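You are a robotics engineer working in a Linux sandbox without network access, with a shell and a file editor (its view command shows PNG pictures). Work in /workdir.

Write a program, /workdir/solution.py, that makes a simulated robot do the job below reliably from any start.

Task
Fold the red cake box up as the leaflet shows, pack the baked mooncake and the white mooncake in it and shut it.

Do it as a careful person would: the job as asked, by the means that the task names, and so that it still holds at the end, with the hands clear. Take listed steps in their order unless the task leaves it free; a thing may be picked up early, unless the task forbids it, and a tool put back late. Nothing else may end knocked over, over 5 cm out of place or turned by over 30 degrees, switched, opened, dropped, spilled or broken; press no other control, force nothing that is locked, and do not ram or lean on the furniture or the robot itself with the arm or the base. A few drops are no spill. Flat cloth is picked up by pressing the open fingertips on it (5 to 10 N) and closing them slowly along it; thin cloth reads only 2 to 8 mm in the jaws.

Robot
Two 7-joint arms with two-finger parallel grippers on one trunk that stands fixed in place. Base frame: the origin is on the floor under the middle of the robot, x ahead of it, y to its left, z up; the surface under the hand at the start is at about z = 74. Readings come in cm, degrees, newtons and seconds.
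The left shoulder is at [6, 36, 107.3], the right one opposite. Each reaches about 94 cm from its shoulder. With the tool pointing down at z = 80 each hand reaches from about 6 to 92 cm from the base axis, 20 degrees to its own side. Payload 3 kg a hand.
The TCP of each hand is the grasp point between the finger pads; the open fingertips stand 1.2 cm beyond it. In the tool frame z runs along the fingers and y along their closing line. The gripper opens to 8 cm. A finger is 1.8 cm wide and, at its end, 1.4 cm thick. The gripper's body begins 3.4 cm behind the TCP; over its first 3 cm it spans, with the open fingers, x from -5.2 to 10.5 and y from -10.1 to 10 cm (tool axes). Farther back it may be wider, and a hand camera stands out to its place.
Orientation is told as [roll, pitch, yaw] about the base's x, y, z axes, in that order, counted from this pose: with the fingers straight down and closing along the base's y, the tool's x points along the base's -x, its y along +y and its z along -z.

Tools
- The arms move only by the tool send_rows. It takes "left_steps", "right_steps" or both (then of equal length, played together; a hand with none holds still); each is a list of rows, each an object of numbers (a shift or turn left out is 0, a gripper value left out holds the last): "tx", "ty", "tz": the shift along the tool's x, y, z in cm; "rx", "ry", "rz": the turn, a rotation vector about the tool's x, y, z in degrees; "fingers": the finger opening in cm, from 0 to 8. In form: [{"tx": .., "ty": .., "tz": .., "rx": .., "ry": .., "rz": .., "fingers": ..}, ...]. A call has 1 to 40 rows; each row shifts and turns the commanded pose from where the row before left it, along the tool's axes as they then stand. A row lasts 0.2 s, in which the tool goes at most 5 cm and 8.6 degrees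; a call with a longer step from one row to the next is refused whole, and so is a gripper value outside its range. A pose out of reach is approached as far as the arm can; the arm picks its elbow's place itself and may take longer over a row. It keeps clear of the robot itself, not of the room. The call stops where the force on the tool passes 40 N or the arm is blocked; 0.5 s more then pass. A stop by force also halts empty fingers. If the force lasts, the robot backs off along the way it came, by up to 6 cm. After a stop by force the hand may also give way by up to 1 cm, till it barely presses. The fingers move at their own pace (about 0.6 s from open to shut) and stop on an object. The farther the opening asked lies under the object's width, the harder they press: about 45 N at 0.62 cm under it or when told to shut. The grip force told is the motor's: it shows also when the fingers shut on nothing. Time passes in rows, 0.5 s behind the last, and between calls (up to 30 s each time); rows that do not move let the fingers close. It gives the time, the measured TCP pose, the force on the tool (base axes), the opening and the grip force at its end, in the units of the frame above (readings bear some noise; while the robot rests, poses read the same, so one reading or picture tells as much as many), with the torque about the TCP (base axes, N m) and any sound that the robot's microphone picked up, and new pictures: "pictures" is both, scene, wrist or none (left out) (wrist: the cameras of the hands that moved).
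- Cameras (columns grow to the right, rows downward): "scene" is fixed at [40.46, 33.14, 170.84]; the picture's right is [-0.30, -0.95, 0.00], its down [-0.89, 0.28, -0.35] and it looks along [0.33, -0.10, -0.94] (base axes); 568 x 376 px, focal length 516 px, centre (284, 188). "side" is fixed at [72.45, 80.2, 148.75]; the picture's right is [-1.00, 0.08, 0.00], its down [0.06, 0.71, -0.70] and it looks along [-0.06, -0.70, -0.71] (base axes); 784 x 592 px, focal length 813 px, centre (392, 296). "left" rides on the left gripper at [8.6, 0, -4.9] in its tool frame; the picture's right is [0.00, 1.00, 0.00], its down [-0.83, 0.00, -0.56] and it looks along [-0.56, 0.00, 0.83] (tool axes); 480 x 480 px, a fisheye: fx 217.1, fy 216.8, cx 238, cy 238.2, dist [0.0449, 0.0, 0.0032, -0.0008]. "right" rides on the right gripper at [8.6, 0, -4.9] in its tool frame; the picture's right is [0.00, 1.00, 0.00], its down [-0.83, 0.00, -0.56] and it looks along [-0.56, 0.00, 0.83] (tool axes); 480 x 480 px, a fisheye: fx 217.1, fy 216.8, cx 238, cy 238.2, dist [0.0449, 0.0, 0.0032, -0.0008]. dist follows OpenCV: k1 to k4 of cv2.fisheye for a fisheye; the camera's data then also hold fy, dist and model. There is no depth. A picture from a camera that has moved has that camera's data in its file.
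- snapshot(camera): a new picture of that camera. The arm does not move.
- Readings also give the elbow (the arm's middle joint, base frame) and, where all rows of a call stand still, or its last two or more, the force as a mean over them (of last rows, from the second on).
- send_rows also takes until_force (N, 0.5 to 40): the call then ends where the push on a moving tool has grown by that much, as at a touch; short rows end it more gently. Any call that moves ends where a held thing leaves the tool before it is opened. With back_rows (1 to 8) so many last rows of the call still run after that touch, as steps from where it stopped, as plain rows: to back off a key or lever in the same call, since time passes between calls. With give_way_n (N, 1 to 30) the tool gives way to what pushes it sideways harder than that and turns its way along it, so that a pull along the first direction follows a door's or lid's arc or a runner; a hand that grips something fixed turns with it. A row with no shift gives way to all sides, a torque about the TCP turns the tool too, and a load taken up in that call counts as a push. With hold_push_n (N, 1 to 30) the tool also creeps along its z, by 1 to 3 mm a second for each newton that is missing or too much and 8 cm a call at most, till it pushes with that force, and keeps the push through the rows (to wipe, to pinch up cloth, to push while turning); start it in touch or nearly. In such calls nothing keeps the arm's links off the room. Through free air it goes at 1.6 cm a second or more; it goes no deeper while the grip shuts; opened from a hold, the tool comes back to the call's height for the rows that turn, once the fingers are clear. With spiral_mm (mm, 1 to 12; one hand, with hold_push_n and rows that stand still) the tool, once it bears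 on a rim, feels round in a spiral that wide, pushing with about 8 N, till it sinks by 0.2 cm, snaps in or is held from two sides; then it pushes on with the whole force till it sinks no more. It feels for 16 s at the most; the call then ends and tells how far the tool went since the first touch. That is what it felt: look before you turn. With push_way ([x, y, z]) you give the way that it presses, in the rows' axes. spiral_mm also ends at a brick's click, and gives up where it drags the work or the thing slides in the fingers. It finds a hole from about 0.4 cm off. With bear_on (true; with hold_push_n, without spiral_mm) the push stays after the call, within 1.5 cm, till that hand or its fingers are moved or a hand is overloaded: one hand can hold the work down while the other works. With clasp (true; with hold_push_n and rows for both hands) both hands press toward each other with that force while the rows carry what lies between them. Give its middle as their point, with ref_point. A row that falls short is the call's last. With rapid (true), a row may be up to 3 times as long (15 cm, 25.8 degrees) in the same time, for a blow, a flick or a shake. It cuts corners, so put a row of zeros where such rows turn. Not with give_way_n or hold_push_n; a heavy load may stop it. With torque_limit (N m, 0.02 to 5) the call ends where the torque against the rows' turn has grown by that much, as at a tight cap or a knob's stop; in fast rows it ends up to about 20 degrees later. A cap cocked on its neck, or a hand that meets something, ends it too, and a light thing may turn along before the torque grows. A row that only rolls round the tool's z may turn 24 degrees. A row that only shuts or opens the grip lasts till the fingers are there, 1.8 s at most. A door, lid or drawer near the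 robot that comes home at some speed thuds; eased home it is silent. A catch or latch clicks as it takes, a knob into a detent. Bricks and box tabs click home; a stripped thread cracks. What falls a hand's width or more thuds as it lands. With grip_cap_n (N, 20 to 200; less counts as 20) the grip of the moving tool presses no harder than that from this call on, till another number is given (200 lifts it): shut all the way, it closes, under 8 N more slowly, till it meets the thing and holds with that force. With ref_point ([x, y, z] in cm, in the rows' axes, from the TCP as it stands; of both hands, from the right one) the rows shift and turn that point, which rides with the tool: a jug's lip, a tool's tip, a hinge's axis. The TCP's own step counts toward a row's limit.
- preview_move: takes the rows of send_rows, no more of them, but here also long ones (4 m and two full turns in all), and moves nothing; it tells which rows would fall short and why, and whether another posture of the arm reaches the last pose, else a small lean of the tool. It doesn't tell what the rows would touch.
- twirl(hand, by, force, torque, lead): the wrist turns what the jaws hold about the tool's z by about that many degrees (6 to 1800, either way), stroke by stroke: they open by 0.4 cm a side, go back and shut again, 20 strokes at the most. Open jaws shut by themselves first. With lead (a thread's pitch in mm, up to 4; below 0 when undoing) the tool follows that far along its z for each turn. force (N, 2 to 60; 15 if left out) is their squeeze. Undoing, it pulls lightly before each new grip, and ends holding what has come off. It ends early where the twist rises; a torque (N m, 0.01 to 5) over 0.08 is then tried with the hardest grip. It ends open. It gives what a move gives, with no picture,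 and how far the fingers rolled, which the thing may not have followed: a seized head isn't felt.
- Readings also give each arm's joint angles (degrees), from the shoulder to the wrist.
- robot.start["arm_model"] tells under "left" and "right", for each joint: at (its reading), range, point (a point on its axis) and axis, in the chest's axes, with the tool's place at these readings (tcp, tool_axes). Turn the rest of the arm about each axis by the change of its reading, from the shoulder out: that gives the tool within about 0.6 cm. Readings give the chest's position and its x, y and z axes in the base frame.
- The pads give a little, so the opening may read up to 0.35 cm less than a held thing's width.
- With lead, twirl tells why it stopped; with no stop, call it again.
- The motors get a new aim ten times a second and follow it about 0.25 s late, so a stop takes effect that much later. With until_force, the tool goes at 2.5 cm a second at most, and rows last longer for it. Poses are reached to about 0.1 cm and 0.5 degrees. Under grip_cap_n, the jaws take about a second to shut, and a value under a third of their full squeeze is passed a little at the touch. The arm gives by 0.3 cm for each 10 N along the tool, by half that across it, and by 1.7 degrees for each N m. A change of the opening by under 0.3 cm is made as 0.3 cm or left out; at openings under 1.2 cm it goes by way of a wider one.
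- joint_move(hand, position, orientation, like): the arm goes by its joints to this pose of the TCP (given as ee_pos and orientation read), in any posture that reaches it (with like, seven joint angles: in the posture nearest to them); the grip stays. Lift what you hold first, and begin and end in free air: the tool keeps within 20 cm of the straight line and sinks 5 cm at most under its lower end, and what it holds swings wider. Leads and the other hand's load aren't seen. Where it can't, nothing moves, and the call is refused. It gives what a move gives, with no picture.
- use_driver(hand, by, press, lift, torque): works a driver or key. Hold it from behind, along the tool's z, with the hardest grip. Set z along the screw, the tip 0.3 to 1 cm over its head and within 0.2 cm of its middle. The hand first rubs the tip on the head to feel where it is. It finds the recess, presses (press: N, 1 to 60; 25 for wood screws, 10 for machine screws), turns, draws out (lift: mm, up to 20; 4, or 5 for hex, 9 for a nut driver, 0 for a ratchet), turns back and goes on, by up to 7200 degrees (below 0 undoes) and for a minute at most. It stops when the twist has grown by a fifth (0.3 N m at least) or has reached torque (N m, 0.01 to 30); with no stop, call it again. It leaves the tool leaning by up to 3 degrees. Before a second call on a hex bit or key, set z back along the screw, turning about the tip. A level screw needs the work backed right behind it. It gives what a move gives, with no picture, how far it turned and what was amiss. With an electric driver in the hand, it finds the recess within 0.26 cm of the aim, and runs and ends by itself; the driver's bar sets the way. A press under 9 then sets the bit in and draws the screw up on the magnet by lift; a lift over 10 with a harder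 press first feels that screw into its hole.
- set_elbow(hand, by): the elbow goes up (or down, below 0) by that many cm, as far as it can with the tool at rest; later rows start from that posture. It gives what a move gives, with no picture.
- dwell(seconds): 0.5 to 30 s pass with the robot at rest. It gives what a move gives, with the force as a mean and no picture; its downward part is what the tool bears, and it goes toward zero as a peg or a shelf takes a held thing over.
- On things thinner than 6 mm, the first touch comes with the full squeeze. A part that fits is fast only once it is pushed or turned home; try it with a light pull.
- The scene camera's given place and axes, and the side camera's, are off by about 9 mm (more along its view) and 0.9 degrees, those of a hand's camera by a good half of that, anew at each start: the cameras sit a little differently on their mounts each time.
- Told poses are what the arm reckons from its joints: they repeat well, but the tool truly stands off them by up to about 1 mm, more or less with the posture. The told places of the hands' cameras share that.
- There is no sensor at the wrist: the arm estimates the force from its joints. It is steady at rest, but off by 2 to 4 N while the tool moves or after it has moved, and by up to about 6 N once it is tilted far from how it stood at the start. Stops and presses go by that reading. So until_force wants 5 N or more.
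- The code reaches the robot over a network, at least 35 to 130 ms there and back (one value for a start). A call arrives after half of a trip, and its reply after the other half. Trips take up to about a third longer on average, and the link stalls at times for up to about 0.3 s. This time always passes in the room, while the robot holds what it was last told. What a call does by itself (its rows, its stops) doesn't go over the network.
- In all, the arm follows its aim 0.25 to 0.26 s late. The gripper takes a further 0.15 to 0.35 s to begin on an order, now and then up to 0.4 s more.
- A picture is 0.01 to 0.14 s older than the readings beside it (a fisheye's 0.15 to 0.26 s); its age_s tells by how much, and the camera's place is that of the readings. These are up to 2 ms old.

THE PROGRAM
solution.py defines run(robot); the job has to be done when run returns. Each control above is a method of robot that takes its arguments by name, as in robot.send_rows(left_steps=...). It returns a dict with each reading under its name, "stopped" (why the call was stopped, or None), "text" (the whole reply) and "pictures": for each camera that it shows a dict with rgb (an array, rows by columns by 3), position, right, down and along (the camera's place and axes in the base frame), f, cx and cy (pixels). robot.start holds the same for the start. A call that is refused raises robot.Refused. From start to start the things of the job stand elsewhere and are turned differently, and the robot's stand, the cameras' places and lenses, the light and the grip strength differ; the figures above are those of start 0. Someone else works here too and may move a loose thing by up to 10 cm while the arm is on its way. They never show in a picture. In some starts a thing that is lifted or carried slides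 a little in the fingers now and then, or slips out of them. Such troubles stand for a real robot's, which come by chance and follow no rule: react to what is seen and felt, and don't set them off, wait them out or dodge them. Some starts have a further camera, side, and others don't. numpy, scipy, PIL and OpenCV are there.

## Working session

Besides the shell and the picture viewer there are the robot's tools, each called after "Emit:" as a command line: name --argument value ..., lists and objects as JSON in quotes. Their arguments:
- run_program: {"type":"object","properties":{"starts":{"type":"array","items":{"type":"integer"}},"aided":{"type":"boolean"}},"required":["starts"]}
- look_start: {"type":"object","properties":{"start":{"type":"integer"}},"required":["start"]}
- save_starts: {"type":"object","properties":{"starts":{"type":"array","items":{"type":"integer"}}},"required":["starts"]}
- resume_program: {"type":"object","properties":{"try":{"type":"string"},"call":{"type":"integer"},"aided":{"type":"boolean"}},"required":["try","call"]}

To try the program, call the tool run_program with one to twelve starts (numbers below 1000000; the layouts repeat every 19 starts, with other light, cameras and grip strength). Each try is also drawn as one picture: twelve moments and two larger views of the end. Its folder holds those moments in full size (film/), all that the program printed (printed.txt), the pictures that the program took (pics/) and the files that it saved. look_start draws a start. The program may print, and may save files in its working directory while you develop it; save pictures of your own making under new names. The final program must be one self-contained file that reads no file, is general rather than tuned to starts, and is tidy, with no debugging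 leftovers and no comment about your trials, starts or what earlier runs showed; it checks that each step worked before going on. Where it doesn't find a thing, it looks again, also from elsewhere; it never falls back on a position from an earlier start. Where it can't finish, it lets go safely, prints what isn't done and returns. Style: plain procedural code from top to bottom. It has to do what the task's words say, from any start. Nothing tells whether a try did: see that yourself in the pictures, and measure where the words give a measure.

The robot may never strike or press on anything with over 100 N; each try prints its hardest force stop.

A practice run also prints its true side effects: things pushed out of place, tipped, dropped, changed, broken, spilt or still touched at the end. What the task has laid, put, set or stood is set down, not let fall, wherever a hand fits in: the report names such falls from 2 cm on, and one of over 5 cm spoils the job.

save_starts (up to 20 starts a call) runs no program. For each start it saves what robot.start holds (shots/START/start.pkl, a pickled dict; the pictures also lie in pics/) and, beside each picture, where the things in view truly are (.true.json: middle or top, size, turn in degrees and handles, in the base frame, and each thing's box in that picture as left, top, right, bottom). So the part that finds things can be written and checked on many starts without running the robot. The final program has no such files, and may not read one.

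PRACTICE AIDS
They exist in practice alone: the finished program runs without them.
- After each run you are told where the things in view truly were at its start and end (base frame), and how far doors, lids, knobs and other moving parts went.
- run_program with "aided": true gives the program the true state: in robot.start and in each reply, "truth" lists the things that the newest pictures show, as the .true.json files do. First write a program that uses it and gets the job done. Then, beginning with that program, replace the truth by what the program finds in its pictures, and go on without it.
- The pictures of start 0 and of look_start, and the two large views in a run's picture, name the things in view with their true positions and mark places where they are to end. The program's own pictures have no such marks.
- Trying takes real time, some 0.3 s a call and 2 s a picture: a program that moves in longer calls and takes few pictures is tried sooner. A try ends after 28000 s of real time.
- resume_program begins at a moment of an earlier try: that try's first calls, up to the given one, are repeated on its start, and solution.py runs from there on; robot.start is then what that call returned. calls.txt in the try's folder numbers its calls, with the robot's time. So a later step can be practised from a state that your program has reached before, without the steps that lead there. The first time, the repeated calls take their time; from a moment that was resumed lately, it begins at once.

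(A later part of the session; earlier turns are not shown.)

```bash
cd /workdir; wc -l s/*.py
```

```text
   96 s/a_head.py
  193 s/b_see.py
   50 s/c_find.py
  168 s/d_move.py
   76 s/e_look.py
  128 s/f_place.py
  231 s/g_fold.py
  215 s/h_pack.py
 1157 total
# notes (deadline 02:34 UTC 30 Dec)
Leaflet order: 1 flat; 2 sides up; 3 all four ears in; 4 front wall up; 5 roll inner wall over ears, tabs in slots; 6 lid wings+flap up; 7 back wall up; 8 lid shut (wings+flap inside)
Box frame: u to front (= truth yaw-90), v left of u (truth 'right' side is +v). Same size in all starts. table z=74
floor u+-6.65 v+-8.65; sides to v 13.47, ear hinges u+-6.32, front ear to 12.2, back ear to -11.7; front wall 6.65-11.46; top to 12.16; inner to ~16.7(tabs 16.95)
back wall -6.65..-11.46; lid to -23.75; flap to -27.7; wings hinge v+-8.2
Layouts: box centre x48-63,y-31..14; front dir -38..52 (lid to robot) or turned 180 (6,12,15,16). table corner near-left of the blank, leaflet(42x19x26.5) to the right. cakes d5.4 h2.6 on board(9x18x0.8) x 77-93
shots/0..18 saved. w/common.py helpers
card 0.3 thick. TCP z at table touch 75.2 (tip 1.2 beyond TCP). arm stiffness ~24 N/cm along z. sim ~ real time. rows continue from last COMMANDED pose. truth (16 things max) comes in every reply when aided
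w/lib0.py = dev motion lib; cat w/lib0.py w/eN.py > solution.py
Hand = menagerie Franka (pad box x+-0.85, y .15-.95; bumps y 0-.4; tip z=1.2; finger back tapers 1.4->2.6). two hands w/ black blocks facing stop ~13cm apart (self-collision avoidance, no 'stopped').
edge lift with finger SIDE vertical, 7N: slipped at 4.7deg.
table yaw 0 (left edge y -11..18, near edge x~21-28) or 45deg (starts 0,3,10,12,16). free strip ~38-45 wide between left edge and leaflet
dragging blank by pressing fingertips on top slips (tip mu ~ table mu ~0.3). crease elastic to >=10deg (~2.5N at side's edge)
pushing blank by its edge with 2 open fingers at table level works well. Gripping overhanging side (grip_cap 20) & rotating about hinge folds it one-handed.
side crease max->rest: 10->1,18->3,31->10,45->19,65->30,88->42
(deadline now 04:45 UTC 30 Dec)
110->53, 135->69 (hard stop ~135), pressed 18N:142->77, 28N:145->82, 32N:147->84 (ears bend back -11). no time creep, repeating doesn't add.
two-handed side overfold works (w/e5.py): hold floor 15N at far side lean 15, pusher lean 20, hands' long axis along u
```

```bash
cd /workdir; cat s/a_head.py s/b_see.py
```

```text
"""Folds the red cake box as its leaflet shows, packs the two mooncakes and shuts the lid.

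Lengths are in cm and angles in degrees. The box's own frame has its origin in the middle of the floor panel,
u toward the front wall and v across. Flat panels get their first lift where they overhang the table's left edge.
"""
import cv2
import numpy as np
from scipy.optimize import least_squares
from scipy.spatial.transform import Rotation as Rot

Z = np.array([0.0, 0.0, 1.0])
DOWN = np.diag([-1.0, 1.0, -1.0])
HANDS = ('left', 'right')
SIGN = {'left': 1, 'right': -1}
OTHER = {'left': 'right', 'right': 'left'}
SHOULDER = {hand: np.array([6.0, 36.0 * SIGN[hand], 107.3]) for hand in HANDS}
TIP, FINGER_HALF, FINGER_THICK, HAND_LENGTH = 1.2, 0.87, 1.4, 21.0
BODY_CORNER = np.array([-5.1, 0.0, -4.55])
PAD, STIFFNESS = 0.35, 33.0

CARD, FLOOR_U, FLOOR_V, WALL, LID, SKIRT = 0.3, 6.65, 8.65, 4.82, 12.29, 3.95
EAR_U, WING_U, WING_V, FLAP_U = 6.32, -19.0, 8.2, -23.75
CAKES = ('baked', 'white')
CAKE_RADIUS, CAKE_HEIGHT, GRIP_RISE, BOARD = 2.7, 2.6, 0.55, 0.8


def both_sides(half):
    return half + [(a, -b) for a, b in reversed(half)]


# Each panel: its parent, a point on its crease, the way it points when flat, and its outline on the flat blank.
PANELS = {
    'floor': (None, (0, 0), (1, 0), both_sides([(-6.65, 8.65), (6.65, 8.65)])),
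    'front': ('floor', (6.65, 0), (1, 0), both_sides([(6.65, 8.65), (11.46, 8.65)])),
    'top': ('front', (11.46, 0), (1, 0), both_sides([(11.46, 8.3), (12.16, 8.3)])),
    'inner': ('top', (12.16, 0), (1, 0), both_sides([(12.16, 8.3), (16.7, 8.15), (16.7, 6.4), (17.0, 6.4),
                                                     (17.0, 3.2), (16.7, 3.2)])),
    'back': ('floor', (-6.65, 0), (-1, 0), both_sides([(-6.65, 8.5), (-11.46, 8.5)])),
    'lid': ('back', (-11.46, 0), (-1, 0), both_sides([(-11.46, 8.2), (-23.75, 8.2)])),
    'flap': ('lid', (-23.75, 0), (-1, 0), both_sides([(-23.75, 7.7), (-27.73, 6.6)])),
}
for sign in (1, -1):
    for name, parent, crease, way, shape in (
            ('side', 'floor', (0, 8.65), (0, 1), [(-6.32, 8.65), (-6.32, 13.44), (6.32, 13.44), (6.32, 8.65)]),
            ('front ear', ('side', sign), (6.32, 0), (1, 0),
             [(6.32, 8.95), (6.32, 13.25), (10.3, 13.25), (12.28, 12.3), (12.28, 8.95)]),
            ('back ear', ('side', sign), (-6.32, 0), (-1, 0),
             [(-6.32, 8.95), (-6.32, 13.25), (-10.0, 13.25), (-11.83, 12.4), (-11.83, 8.95)]),
            ('wing', 'lid', (0, 8.2), (0, 1),
             [(-23.15, 8.2), (-21.6, 12.16), (-16.6, 12.16), (-14.6, 11.2), (-13.0, 9.8), (-11.9, 8.2)])):
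        mirror = np.array([1, sign])
        PANELS[name, sign] = parent, crease * mirror, way * mirror, shape * mirror

SIDES, WINGS = [('side', 1), ('side', -1)], [('wing', 1), ('wing', -1)]
EARS = [(kind, side) for kind in ('front ear', 'back ear') for side in (1, -1)]
FRONT, BACK = ['front', 'top', 'inner'], ['back', 'lid', 'flap']

S = {}


class Trouble(Exception):
    pass


def unit(v):
    v = np.asarray(v, float)
    return v / np.linalg.norm(v)


def sin(deg):
    return np.sin(np.radians(deg))


def cos(deg):
    return np.cos(np.radians(deg))


def heading(deg):
    return np.array([cos(deg), sin(deg), 0.0])


def bearing(v):
    return np.degrees(np.arctan2(v[1], v[0]))


def wrap(deg):
    return (deg + 180) % 360 - 180


def rot(axis, deg):
    return Rot.from_rotvec(unit(axis) * np.radians(deg)).as_matrix()


def sweep(first, last, step):
    """Evenly spaced values after the first, up to the last."""
    return np.linspace(first, last, int(np.ceil(abs(last - first) / step)) + 1)[1:]


# ---------------------------------------------------------------- seeing

def eye(view, mount=None):
    """The camera's place and axes, put right by the shift and turn that were found for its mount."""
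    mount = S['mounts'].get(view['camera'], np.zeros(6)) if mount is None else mount
    axes = np.column_stack([view['right'], view['down'], view['along']])
    return view['position'] + axes @ mount[:3], axes @ Rot.from_rotvec(np.radians(mount[3:])).as_matrix()


def colours(view, places, height=0.0):
    """What the picture shows at a grid of places (x, y) at that height over the table. Black where it shows none."""
    origin, axes = eye(view)
    x, y, z = np.moveaxis((np.insert(places, 2, S['table'] + height, axis=-1) - origin) @ axes, -1, 0)
    radius = np.hypot(x, y) + 1e-9
    angle = np.arctan2(radius, z)
    if view.get('model') == 'fisheye':
        scale = angle * np.polyval([*view['dist'][::-1], 1], angle ** 2) / radius
        seen = angle < np.radians(60)
    else:
        scale, seen = 1 / np.maximum(z, 1e-6), z > 0
    column = np.where(seen, view['cx'] + view['f'] * scale * x, -9)
    row = view['cy'] + view.get('fy', view['f']) * scale * y
    picture = cv2.GaussianBlur(np.float32(view['rgb']), (0, 0), 0.7)
    return cv2.remap(picture, np.float32(column), np.float32(row), cv2.INTER_LINEAR)


def grid(middle, half, step):
    ticks = np.arange(-half, half, step)
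    return np.stack(np.meshgrid(middle[0] + ticks, middle[1] + ticks), -1)


def is_red(rgb):
    r, g, b = np.moveaxis(rgb, -1, 0)
    return (r > 25) & (g < 0.6 * r) & (b > 0.68 * g)


def is_wood(rgb):
    r, g, b = np.moveaxis(rgb, -1, 0)
    return (g > 0.65 * r) & (b < 0.78 * g) & (g < r) & (r > 50)


def rim(shape):
    """Points all round an outline, and the way it runs at each."""
    corners = np.insert(np.asarray(shape, float), 2, CARD / 2, axis=1)
    points, runs = [], []
    for a, b in zip(corners, np.roll(corners, -1, 0)):
        n = max(1, round(np.linalg.norm(b - a) / 0.4))
        points += [a + (b - a) * (i + 0.5) / n for i in range(n)]
        runs += [unit(b - a)] * n
    return corners, np.array(points), np.array(runs)


RIMS = {name: rim(panel[3]) for name, panel in PANELS.items()}


def model(state):
    """The box as it stands in this state: each panel's corners, and points on all rims with their runs and faces."""
    frames, corners, points, runs, faces = {}, [], [], [], []
    for name, (parent, crease, way, _) in PANELS.items():
        if parent is None:
            R, t = rot(Z, state['yaw']), np.array([state['x'], state['y'], S['table']])
        else:
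            pivot, turn = np.array([*crease, CARD / 2]), rot(np.cross([*way, 0], Z), state[name])
            R, t = frames[parent]
            R, t = R @ turn, t + R @ (pivot - turn @ pivot)
        frames[name] = R, t
        corners.append(RIMS[name][0] @ R.T + t)
        points.append(RIMS[name][1] @ R.T + t)
        runs.append(RIMS[name][2] @ R.T)
        faces.append(np.tile(R[:, 2], (len(points[-1]), 1)))
    return corners, np.vstack(points), np.vstack(runs), np.vstack(faces)


def shadow(origin, points):
    """Where the lines of sight through these points meet the table's plane."""
    return origin[:2] + (points[:, :2] - origin[:2]) * ((origin[2] - S['table']) / (origin[2] - points[:, 2:]))


def silhouette(origin, corners, places):
    """The box's shadow from that eye, drawn on a grid of places."""
    mask = np.zeros(places.shape[:2], np.uint8)
    step = places[0, 1, 0] - places[0, 0, 0]
    for panel in corners:
        polygon = np.int32((shadow(origin, panel) - places[0, 0]) / step * 16)
        cv2.fillPoly(mask, [polygon], 1, shift=4)
        cv2.polylines(mask, [polygon], True, 1, max(1, round(0.2 / step)), shift=4)
    return mask


def edge_marks(view, state, reach):
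    """Looks across the model's silhouette for the edge of the red card, as far as reach to each side."""
    origin, axes = eye(view)
    corners, points, runs, faces = model(state)
    flat = shadow(origin, points)
    normals = (shadow(origin, points + 0.1 * runs) - flat) @ [[0, 1], [-1, 0]]
    normals /= np.linalg.norm(normals, axis=1, keepdims=True) + 1e-9
    places = grid(flat.mean(0), 40, 0.1)
    mask = silhouette(origin, corners, places)

    def covered(shift):
        cell = np.clip(np.int32(np.round((flat + shift * normals - places[0, 0]) / 0.1)), 0, len(mask) - 1)
        return mask[cell[:, 1], cell[:, 0]] > 0

    outward = (covered(-0.35) & covered(-0.7) & ~covered(0.35) & ~covered(0.7)).astype(float)
    outward -= covered(0.35) & covered(0.7) & ~covered(-0.35) & ~covered(-0.7)
    index = np.flatnonzero(outward)
    flat, normals = flat[index], normals[index] * outward[index, None]
    thickness = np.abs(np.sum((shadow(origin, points[index] + CARD / 2 * faces[index]) - flat) * normals, 1))
    offsets = np.arange(-reach - 0.5, reach + 0.51, 0.1)
    rgb = colours(view, flat[:, None] + (thickness[:, None] + offsets)[..., None] * normals[:, None])
    redness, red = rgb @ [1, -2, 1], is_red(rgb)
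    fall = (redness[:, :-2] - redness[:, 2:])[:, 3:-3]
    score = (fall * (red[:, :-8] & ~red[:, 8:] & (rgb[:, 8:].sum(-1) > 0)))[:, 1:-1]
    best = np.argmax(score, 1) + 1
    a, b, c = (fall[np.arange(len(fall)), best + k] for k in (-1, 0, 1))
    found = offsets[best + 4] + 0.1 * np.clip((c - a) / np.maximum(4 * b - 2 * a - 2 * c, 1e-6), -1, 1)
    good = score.max(1) > 4
    rays = (np.insert(flat + found[:, None] * normals, 2, S['table'], axis=1) - origin) @ axes
    return index[good], normals[good], rays[good], np.sum(rgb.sum(-1).min(1) > 0)


def fit_box(views, state, free=(), cameras=(), reaches=(1.5, 0.8, 0.4, 0.4)):
    """Fits the box's place, the named creases and the named cameras' mounts to the pictures.

    Gives the new state and the share of the silhouette that agrees with it in the worst picture."""
    keys = ['x', 'y', 'yaw', *free]
    expected = np.array([state[k] for k in free])

    def unpack(values):
        mounts = dict(zip(cameras, values[len(keys):].reshape(-1, 6)))
        return {**state, **dict(zip(keys, values))}, mounts

    def misses(values):
        guess, mounts = unpack(values)
        points, result = model(guess)[1], []
        for view, (index, normals, rays, _) in zip(views, marks):
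            origin, axes = eye(view, mounts.get(view['camera']))
            result.append(np.sum((shadow(origin, points[index]) - shadow(origin, origin + rays @ axes.T)) * normals, 1))
        return result

    def errors(values):
        return np.concatenate(misses(values) + [0.004 * (values[3:len(keys)] - expected), 0.1 * values[len(keys):]])

    values = np.concatenate([[state[k] for k in keys]] + [S['mounts'].get(c, np.zeros(6)) for c in cameras])
    for reach in reaches:
        marks = [edge_marks(view, state, reach) for view in views]
        values = least_squares(errors, values, loss='cauchy', f_scale=reach / 4, x_scale='jac', max_nfev=15).x
        state, mounts = unpack(values)
        S['mounts'].update(mounts)
    return state, min(np.sum(np.abs(m) < 0.2) / max(mark[3], 60) for m, mark in zip(misses(values), marks))


def search_box(view, state, middle):
    """The place and turn in which the box, folded as in this state, best covers a red patch of the picture."""
    origin = eye(view)[0]
    places = grid(middle, 55, 0.5)
    red = cv2.morphologyEx(np.uint8(is_red(colours(view, places))), cv2.MORPH_OPEN, np.ones((3, 3)))
    count, labels, stats, _ = cv2.connectedComponentsWithStats(red)
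    best = 0, state
    for label in [k for k in range(1, count) if 120 < stats[k, cv2.CC_STAT_AREA] / 4 < 1600]:
        patch = labels == label
        centre = places[patch].mean(0)
        for yaw in range(-180, 180, 5):
            guess = {**state, 'x': centre[0], 'y': centre[1], 'yaw': yaw}
            for _ in range(3):
                mask = silhouette(origin, model(guess)[0], places) > 0
                overlap = np.sum(mask & patch) / np.sum(mask | patch)
                best = max(best, (overlap, dict(guess)), key=lambda pair: pair[0])
                if mask.any():
                    guess['x'], guess['y'] = [guess['x'], guess['y']] + centre - places[mask].mean(0)
    return best


def rough_fit(views, state, free=()):
    """Shifts, turns and folds the model step by step till its silhouettes cover the red in the pictures."""
    places = grid(model(state)[1].mean(0), 40, 0.4)
    targets = [(eye(view)[0], colours(view, places)) for view in views]
    targets = [(origin, is_red(rgb), rgb.sum(-1) > 0) for origin, rgb in targets]

    def misfit(guess):
        corners = model(guess)[0]
        wrong = sum(np.sum(((silhouette(origin, corners, places) > 0) != red) & seen) for origin, red, seen in targets)
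        return wrong + 0.3 * sum(abs(guess[name] - state[name]) for name in free)

    best = state
    for size in (4, 2, 1, 0.5):
        for key, step in (('x', size), ('y', size), ('yaw', 2 * size)) * 2:
            best = min(({**best, key: best[key] + k * step} for k in (0, -1, 1)), key=misfit)
        for name in free if size < 2 else ():
            best = min(({**best, name: angle} for angle in (best[name], *range(0, 121, 10))), key=misfit)
    return best
```

```bash
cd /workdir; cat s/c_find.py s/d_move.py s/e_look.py
```

```text
def table_edge(views, first, last):
    """The longest straight edge of the table that faces between these bearings: its outward normal and offset."""
    points, outs = [], []
    for view in views:
        places = grid(view['position'], 60, 0.25)
        rgb = colours(view, places)
        wood = cv2.GaussianBlur(np.float32(is_wood(rgb)), (0, 0), 2.5)
        hidden = cv2.dilate(np.uint8((rgb.sum(-1) == 0) | (is_red(rgb) & (rgb[..., 0] > 90))), np.ones((7, 7)))
        border = (np.abs(wood - 0.5) < 0.1) & (hidden == 0)
        slope = np.stack(np.gradient(wood)[::-1], -1)[border]
        points.append(places[border])
        outs.append(np.degrees(np.arctan2(-slope[:, 1], -slope[:, 0])))
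    points, outs = np.vstack(points), np.concatenate(outs)
    best = np.zeros((0, 2)), first
    for facing in np.arange(first, last, 0.5):
        alike = points[np.abs(wrap(outs - facing)) < 15]
        offsets = alike @ heading(facing)[:2]
        counts, ticks = np.histogram(offsets, np.arange(-150, 150, 0.25))
        peak = ticks[np.argmax(np.convolve(counts, [1, 1, 1, 1], 'same'))]
        best = max(best, (alike[np.abs(offsets - peak) < 0.6], facing), key=lambda pair: len(pair[0]))
    if len(best[0]) < 80:
        return None
    normal = np.append(np.linalg.svd(best[0] - best[0].mean(0), full_matrices=False)[2][1], 0)
    normal *= np.sign(normal @ heading(best[1]))
    return normal, np.median(best[0] @ normal[:2])


def looks_like(cake, rgb):
    r, g, b = np.moveaxis(rgb, -1, 0)
    if cake == 'white':
        return (b > 0.76 * r) & (g > 0.85 * r) & (b < 1.12 * r) & (r > 70)
    return (g > 0.38 * r) & (g < 0.69 * r) & (b < 0.62 * g) & (r > 40)


def spot_cake(view, cake, middle, half, foot=BOARD):
    """How clearly a round patch of that cake's colour and size stands out near the middle, and where."""
    places = grid(middle, half + 5, 0.2)
    rgb = colours(view, places, foot + CAKE_HEIGHT / 2)
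    patch = np.float32(looks_like(cake, rgb))
    radius = np.linalg.norm(grid((0, 0), 4.7, 0.2) + 0.1, axis=-1)
    disc, ring = np.float32(radius < CAKE_RADIUS - 0.2), np.float32((radius > CAKE_RADIUS + 0.7) & (radius < 4.6))
    score = cv2.filter2D(patch, -1, disc / disc.sum() - ring / ring.sum())
    score[(places @ S['out'][:2] > S['edge']) | (np.linalg.norm(places - middle[:2], axis=-1) > half)] = 0
    centre = places[np.unravel_index(np.argmax(score), score.shape)]
    for _ in range(3):
        near = (patch > 0) & (np.linalg.norm(places - centre, axis=-1) < CAKE_RADIUS + 0.8)
        centre = places[near].mean(0) if near.any() else centre
    return score.max(), np.array([*centre, S['table'] + foot + CAKE_HEIGHT / 2])


# ---------------------------------------------------------------- moving

def measured(hand):
    turn = Rot.from_euler('xyz', S['reply'][hand + '_orientation'], degrees=True).as_matrix()
    return np.array(S['reply'][hand + '_ee_pos'], float), turn @ DOWN


def force(hand):
    return np.array(S['reply'][hand + '_wrist_force'], float)


def jaws(hand):
    return S['reply'][hand + '_grip_width'], S['reply'][hand + '_gripper_force']


def shifted(hand, shift):
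    p, R = S['aim'][hand]
    return p + shift, R


def stance(camera, toward=None, lean=0.0):
    """Tool axes of a hand that points down, its camera to one side and its top leaning toward another."""
    x = unit(np.asarray(camera, float) * [1, 1, 0])
    upright = np.column_stack([x, np.cross(-Z, x), -Z])
    return upright if toward is None else rot(np.cross(Z, toward), lean) @ upright


def rows_for(hand, way, step, turn):
    """The rows that lead through these poses, each with the pose that it leaves."""
    p, R = S['aim'][hand]
    rows = []
    for q, Q, *width in way:
        spin = Rot.from_matrix(R.T @ Q).as_rotvec()
        n = max(1, int(np.ceil(max(np.linalg.norm(q - p) / step, np.degrees(np.linalg.norm(spin)) / turn))))
        shift = (q - p) / n
        for _ in range(n):
            values = *R.T @ shift, *np.degrees(spin / n), *width
            p, R = p + shift, R @ Rot.from_rotvec(spin / n).as_matrix()
            rows.append((dict(zip(('tx', 'ty', 'tz', 'rx', 'ry', 'rz', 'fingers'), map(float, values))), p, R))
    return rows


def attempt(ways, step=4.5, turn=8.3, **options):
    """Runs each hand through its poses (position, axes[, opening]). Gives what ended that early, or None."""
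    rows = {hand: rows_for(hand, way, step, turn) for hand, way in ways.items()}
    count = max(map(len, rows.values()))
    for mine in rows.values():
        mine += [({'tx': 0.0}, *mine[-1][1:])] * (count - len(mine))
    for first in range(0, count, 40):
        steps = {hand + '_steps': [row[0] for row in mine[first:first + 40]] for hand, mine in rows.items()}
        S['reply'] = S['robot'].send_rows(**steps, **options)
        fault = S['reply']['stopped'] or ('out of reach' in S['reply']['text'] and 'a hand fell short') or None
        if fault:
            S['aim'].update({hand: measured(hand) for hand in ways})
            return fault
        S['aim'].update({hand: mine[first:first + 40][-1][1:] for hand, mine in rows.items()})
    return None


def move(ways, **options):
    fault = attempt(ways, **options)
    if fault:
        raise Trouble(fault)


def go(hand, way, **options):
    move({hand: way}, **options)


def wrist_turn(hand, p, R):
    """The camera's bearing, how far that is from the middle of the wrist's range, and the tool's lean."""
    lean = Rot.align_vectors([R[:, 2]], [-Z])[0]
    middle = bearing(p - SHOULDER[hand]) + 180 - 45 * SIGN[hand]
    off = wrap(bearing(lean.inv().apply(R[:, 0])) - middle)
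    return middle + off, off, lean.as_rotvec()


def stretch(hand, p, R):
    """How far the wrist is from the shoulder."""
    return np.linalg.norm(p - HAND_LENGTH * R[:, 2] - SHOULDER[hand])


def strain(hand, p, R):
    """How hard a pose is for the arm: 0 when easy, about 1 at its limits."""
    return max(abs(stretch(hand, p, R) - 58) / 21, abs(wrist_turn(hand, p, R)[1]) / 150)


def route(hand, q, Q, width, clear):
    """Up to a height over the table and across to over the pose, with the wrist turning the way that it can."""
    p, R = S['aim'][hand]
    a, b = (np.array([*point[:2], max(point[2], S['table'] + clear)]) for point in (p, q))
    (first, _, lean0), (last, _, lean1) = wrist_turn(hand, a, R), wrist_turn(hand, b, Q)
    way = []
    for t in (0, *sweep(0, 1, 1 / (1 + abs(last - first) / 40 + np.linalg.norm(b - a) / 20))):
        point, upright = a + (b - a) * t, stance(heading(first + (last - first) * t))
        leans = [Rot.from_rotvec((lean0 + (lean1 - lean0) * t) * k / 5).as_matrix() @ upright for k in range(6)]
        way.append((point, max(leans[::-1], key=lambda turn: min(stretch(hand, point, turn), 30)), width))
    return [way[0][:2], *way[1:]] if a[2] > p[2] + 0.1 else way[1:]


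def travel(goals, clear=10.0):
    """Brings hands to their poses (position, axes, opening) over the things, feeling for the last of the way down."""
    for tries_left in (2, 1, 0):
        fault = attempt({hand: route(hand, *goal, clear) for hand, goal in goals.items()})
        if not fault:
            break
        if S['reply']['stopped'] or not tries_left:
            raise Trouble(fault)
    for hand in goals:
        S['aim'][hand] = measured(hand)
    lower = {hand: [goal] for hand, goal in goals.items() if S['aim'][hand][0][2] > goal[0][2] + 0.3}
    if lower:
        move(lower, until_force=12)


def rest_pose(hand):
    """A place high up on the hand's own side, out of the other's way."""
    aside = max(SIGN[hand] * S['box']['y'] + 36, 40)
    return np.array([42, SIGN[hand] * aside, S['table'] + 35]), stance(SIGN[hand] * heading(90)), 8.0


def tip_corners(R, width):
    return np.array([[x * FINGER_HALF, y * (width / 2 + t), TIP]
                     for x in (-1, 1) for y in (-1, 1) for t in (0, FINGER_THICK)]) @ R.T


def tip_at(point, R, width):
    """The pose at which the middle of the fingertips' lowest edge is at the point."""
    corners = tip_corners(R, width)
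    return point - corners[corners[:, 2] < corners[:, 2].min() + 0.02].mean(0), R, width


def hold(hand, point, R, width, newtons, clear=10.0):
    """Presses the open fingertips on the card at a point."""
    p = tip_at(point, R, width)[0]
    travel({hand: (p + 0.7 * Z, R, width)}, clear)
    idle = force(hand)[2]
    go(hand, [(p - newtons / STIFFNESS * Z, R)], step=0.4)
    for _ in range(2):
        missing = newtons - (force(hand)[2] - idle)
        if missing > 2.5:
            go(hand, [shifted(hand, -min(missing, 12) / STIFFNESS * Z)])
    if force(hand)[2] - idle < newtons / 2:
        raise Trouble('the %s hand found no card to hold down' % hand)


def lift(hands, height=7.0):
    move({hand: [shifted(hand, 1.2 * Z)] for hand in hands}, step=0.6)
    move({hand: [shifted(hand, (height - 1.2) * Z)] for hand in hands})


def let_go(hand, width=3.6):
    p, R = measured(hand)
    attempt({hand: [(p, R)] + [(p, R, width)] * 4})
    go(hand, [(p - 4.5 * R[:, 2], R, width)], step=1.5)


def retreat():
    """Opens the jaws where they grip and draws both hands back and up."""
    for hand in HANDS:
        p, R = measured(hand)
        width, grip = jaws(hand)
        attempt({hand: [(S['aim'][hand][0], R, min(width + 2.5, 8) if grip > 1 and width > 0.1 else width)] * 4})
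        if p[2] < S['table'] + 20:
            back = -3 * R[:, 2] if p[2] > S['table'] + 1 else 3 * S['out']
            attempt({hand: [(p + back, R), (p + back + 9 * Z, R)]}, step=1.5)


# ---------------------------------------------------------------- keeping track of the box

def axes():
    return heading(S['box']['yaw']), heading(S['box']['yaw'] + 90)


def at(a, b=0.0, z=0.0):
    u, v = axes()
    return np.array([S['box']['x'], S['box']['y'], S['table']]) + a * u + b * v + z * Z


def side_toward(way):
    return 1 if axes()[1] @ way > 0 else -1


def picture(camera):
    view = S['robot'].snapshot(camera=camera)['pictures'][camera]
    return {**view, **{key: np.array(view[key]) for key in ('position', 'right', 'down', 'along')}, 'camera': camera}


def overlook(height=28.0, swing=0.0):
    """Pictures from both hands, held side by side over the box."""
    points = model(S['box'])[1]
    middle = (points.min(0) + points.max(0)) / 2
    middle = np.array([*middle[:2], S['table'] + height]) - max(middle[0] - 54, 0) * S['along']
    travel({hand: (middle + (12 + abs(swing) / 30) * SIGN[hand] * S['out'],
                   stance(rot(Z, swing) @ S['out'] * SIGN[hand]), 8.0) for hand in HANDS}, height)
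    return [picture(hand) for hand in HANDS]


def search():
    """Finds the box anew: with the scene camera, or else with the hands' cameras from a few places."""
    travel({hand: rest_pose(hand) for hand in HANDS}, 35)
    overlap, state = search_box(picture('scene'), S['box'], (55, 0))
    for hand, y in (('left', 20), ('right', -20), ('left', 0)):
        if overlap < 0.7:
            travel({hand: (np.array([52, y, S['table'] + 42]), DOWN, 8.0), OTHER[hand]: rest_pose(OTHER[hand])}, 35)
            overlap, state = max((overlap, state), search_box(picture(hand), S['box'], (55, y)), key=lambda p: p[0])
    if overlap < 0.5:
        raise Trouble('the box is not to be seen')
    S['box'] = state


def look(*creases):
    """Measures where the box stands and how far these creases are folded."""
    for height in (28, 31, 34):
        S['views'] = views = overlook(height)
        state, share = fit_box(views, rough_fit(views, S['box'], creases), creases)
        if share > 0.5:
            S['box'], moved = state, np.hypot(state['x'] - S['box']['x'], state['y'] - S['box']['y'])
            if moved < 4:
                return
        else:
            search()
    raise Trouble('the box does not look as it should')


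def survey():
    """Finds the blank, the table's left edge and the cakes, and how the hands' cameras sit on their mounts."""
    search()
    views = overlook(30, -70) + overlook(24, 70) + overlook()
    S['mounts'] = {}
    S['box'], share = fit_box(views, rough_fit(views[-2:], S['box']), cameras=HANDS, reaches=(2, 1.5, 0.8, 0.4, 0.4))
    edge = table_edge(views, 60, 160)
    if share < 0.5 or edge is None:
        raise Trouble('the pictures of the blank and the table do not agree')
    S['out'], S['edge'] = edge
    S['along'] = np.cross(S['out'], Z)
    travel({hand: rest_pose(hand) for hand in HANDS}, 35)
    scene = picture('scene')
    fit_box([scene, *views], S['box'], cameras=('scene',), reaches=(3, 2, 1.5, 0.8, 0.4))
    for cake in CAKES:
        S['cakes'][cake] = max((spot_cake(view, cake, at(0) + 25 * S['along'], 35) for view in (scene, *views)),
                               key=lambda pair: pair[0])[1]
```

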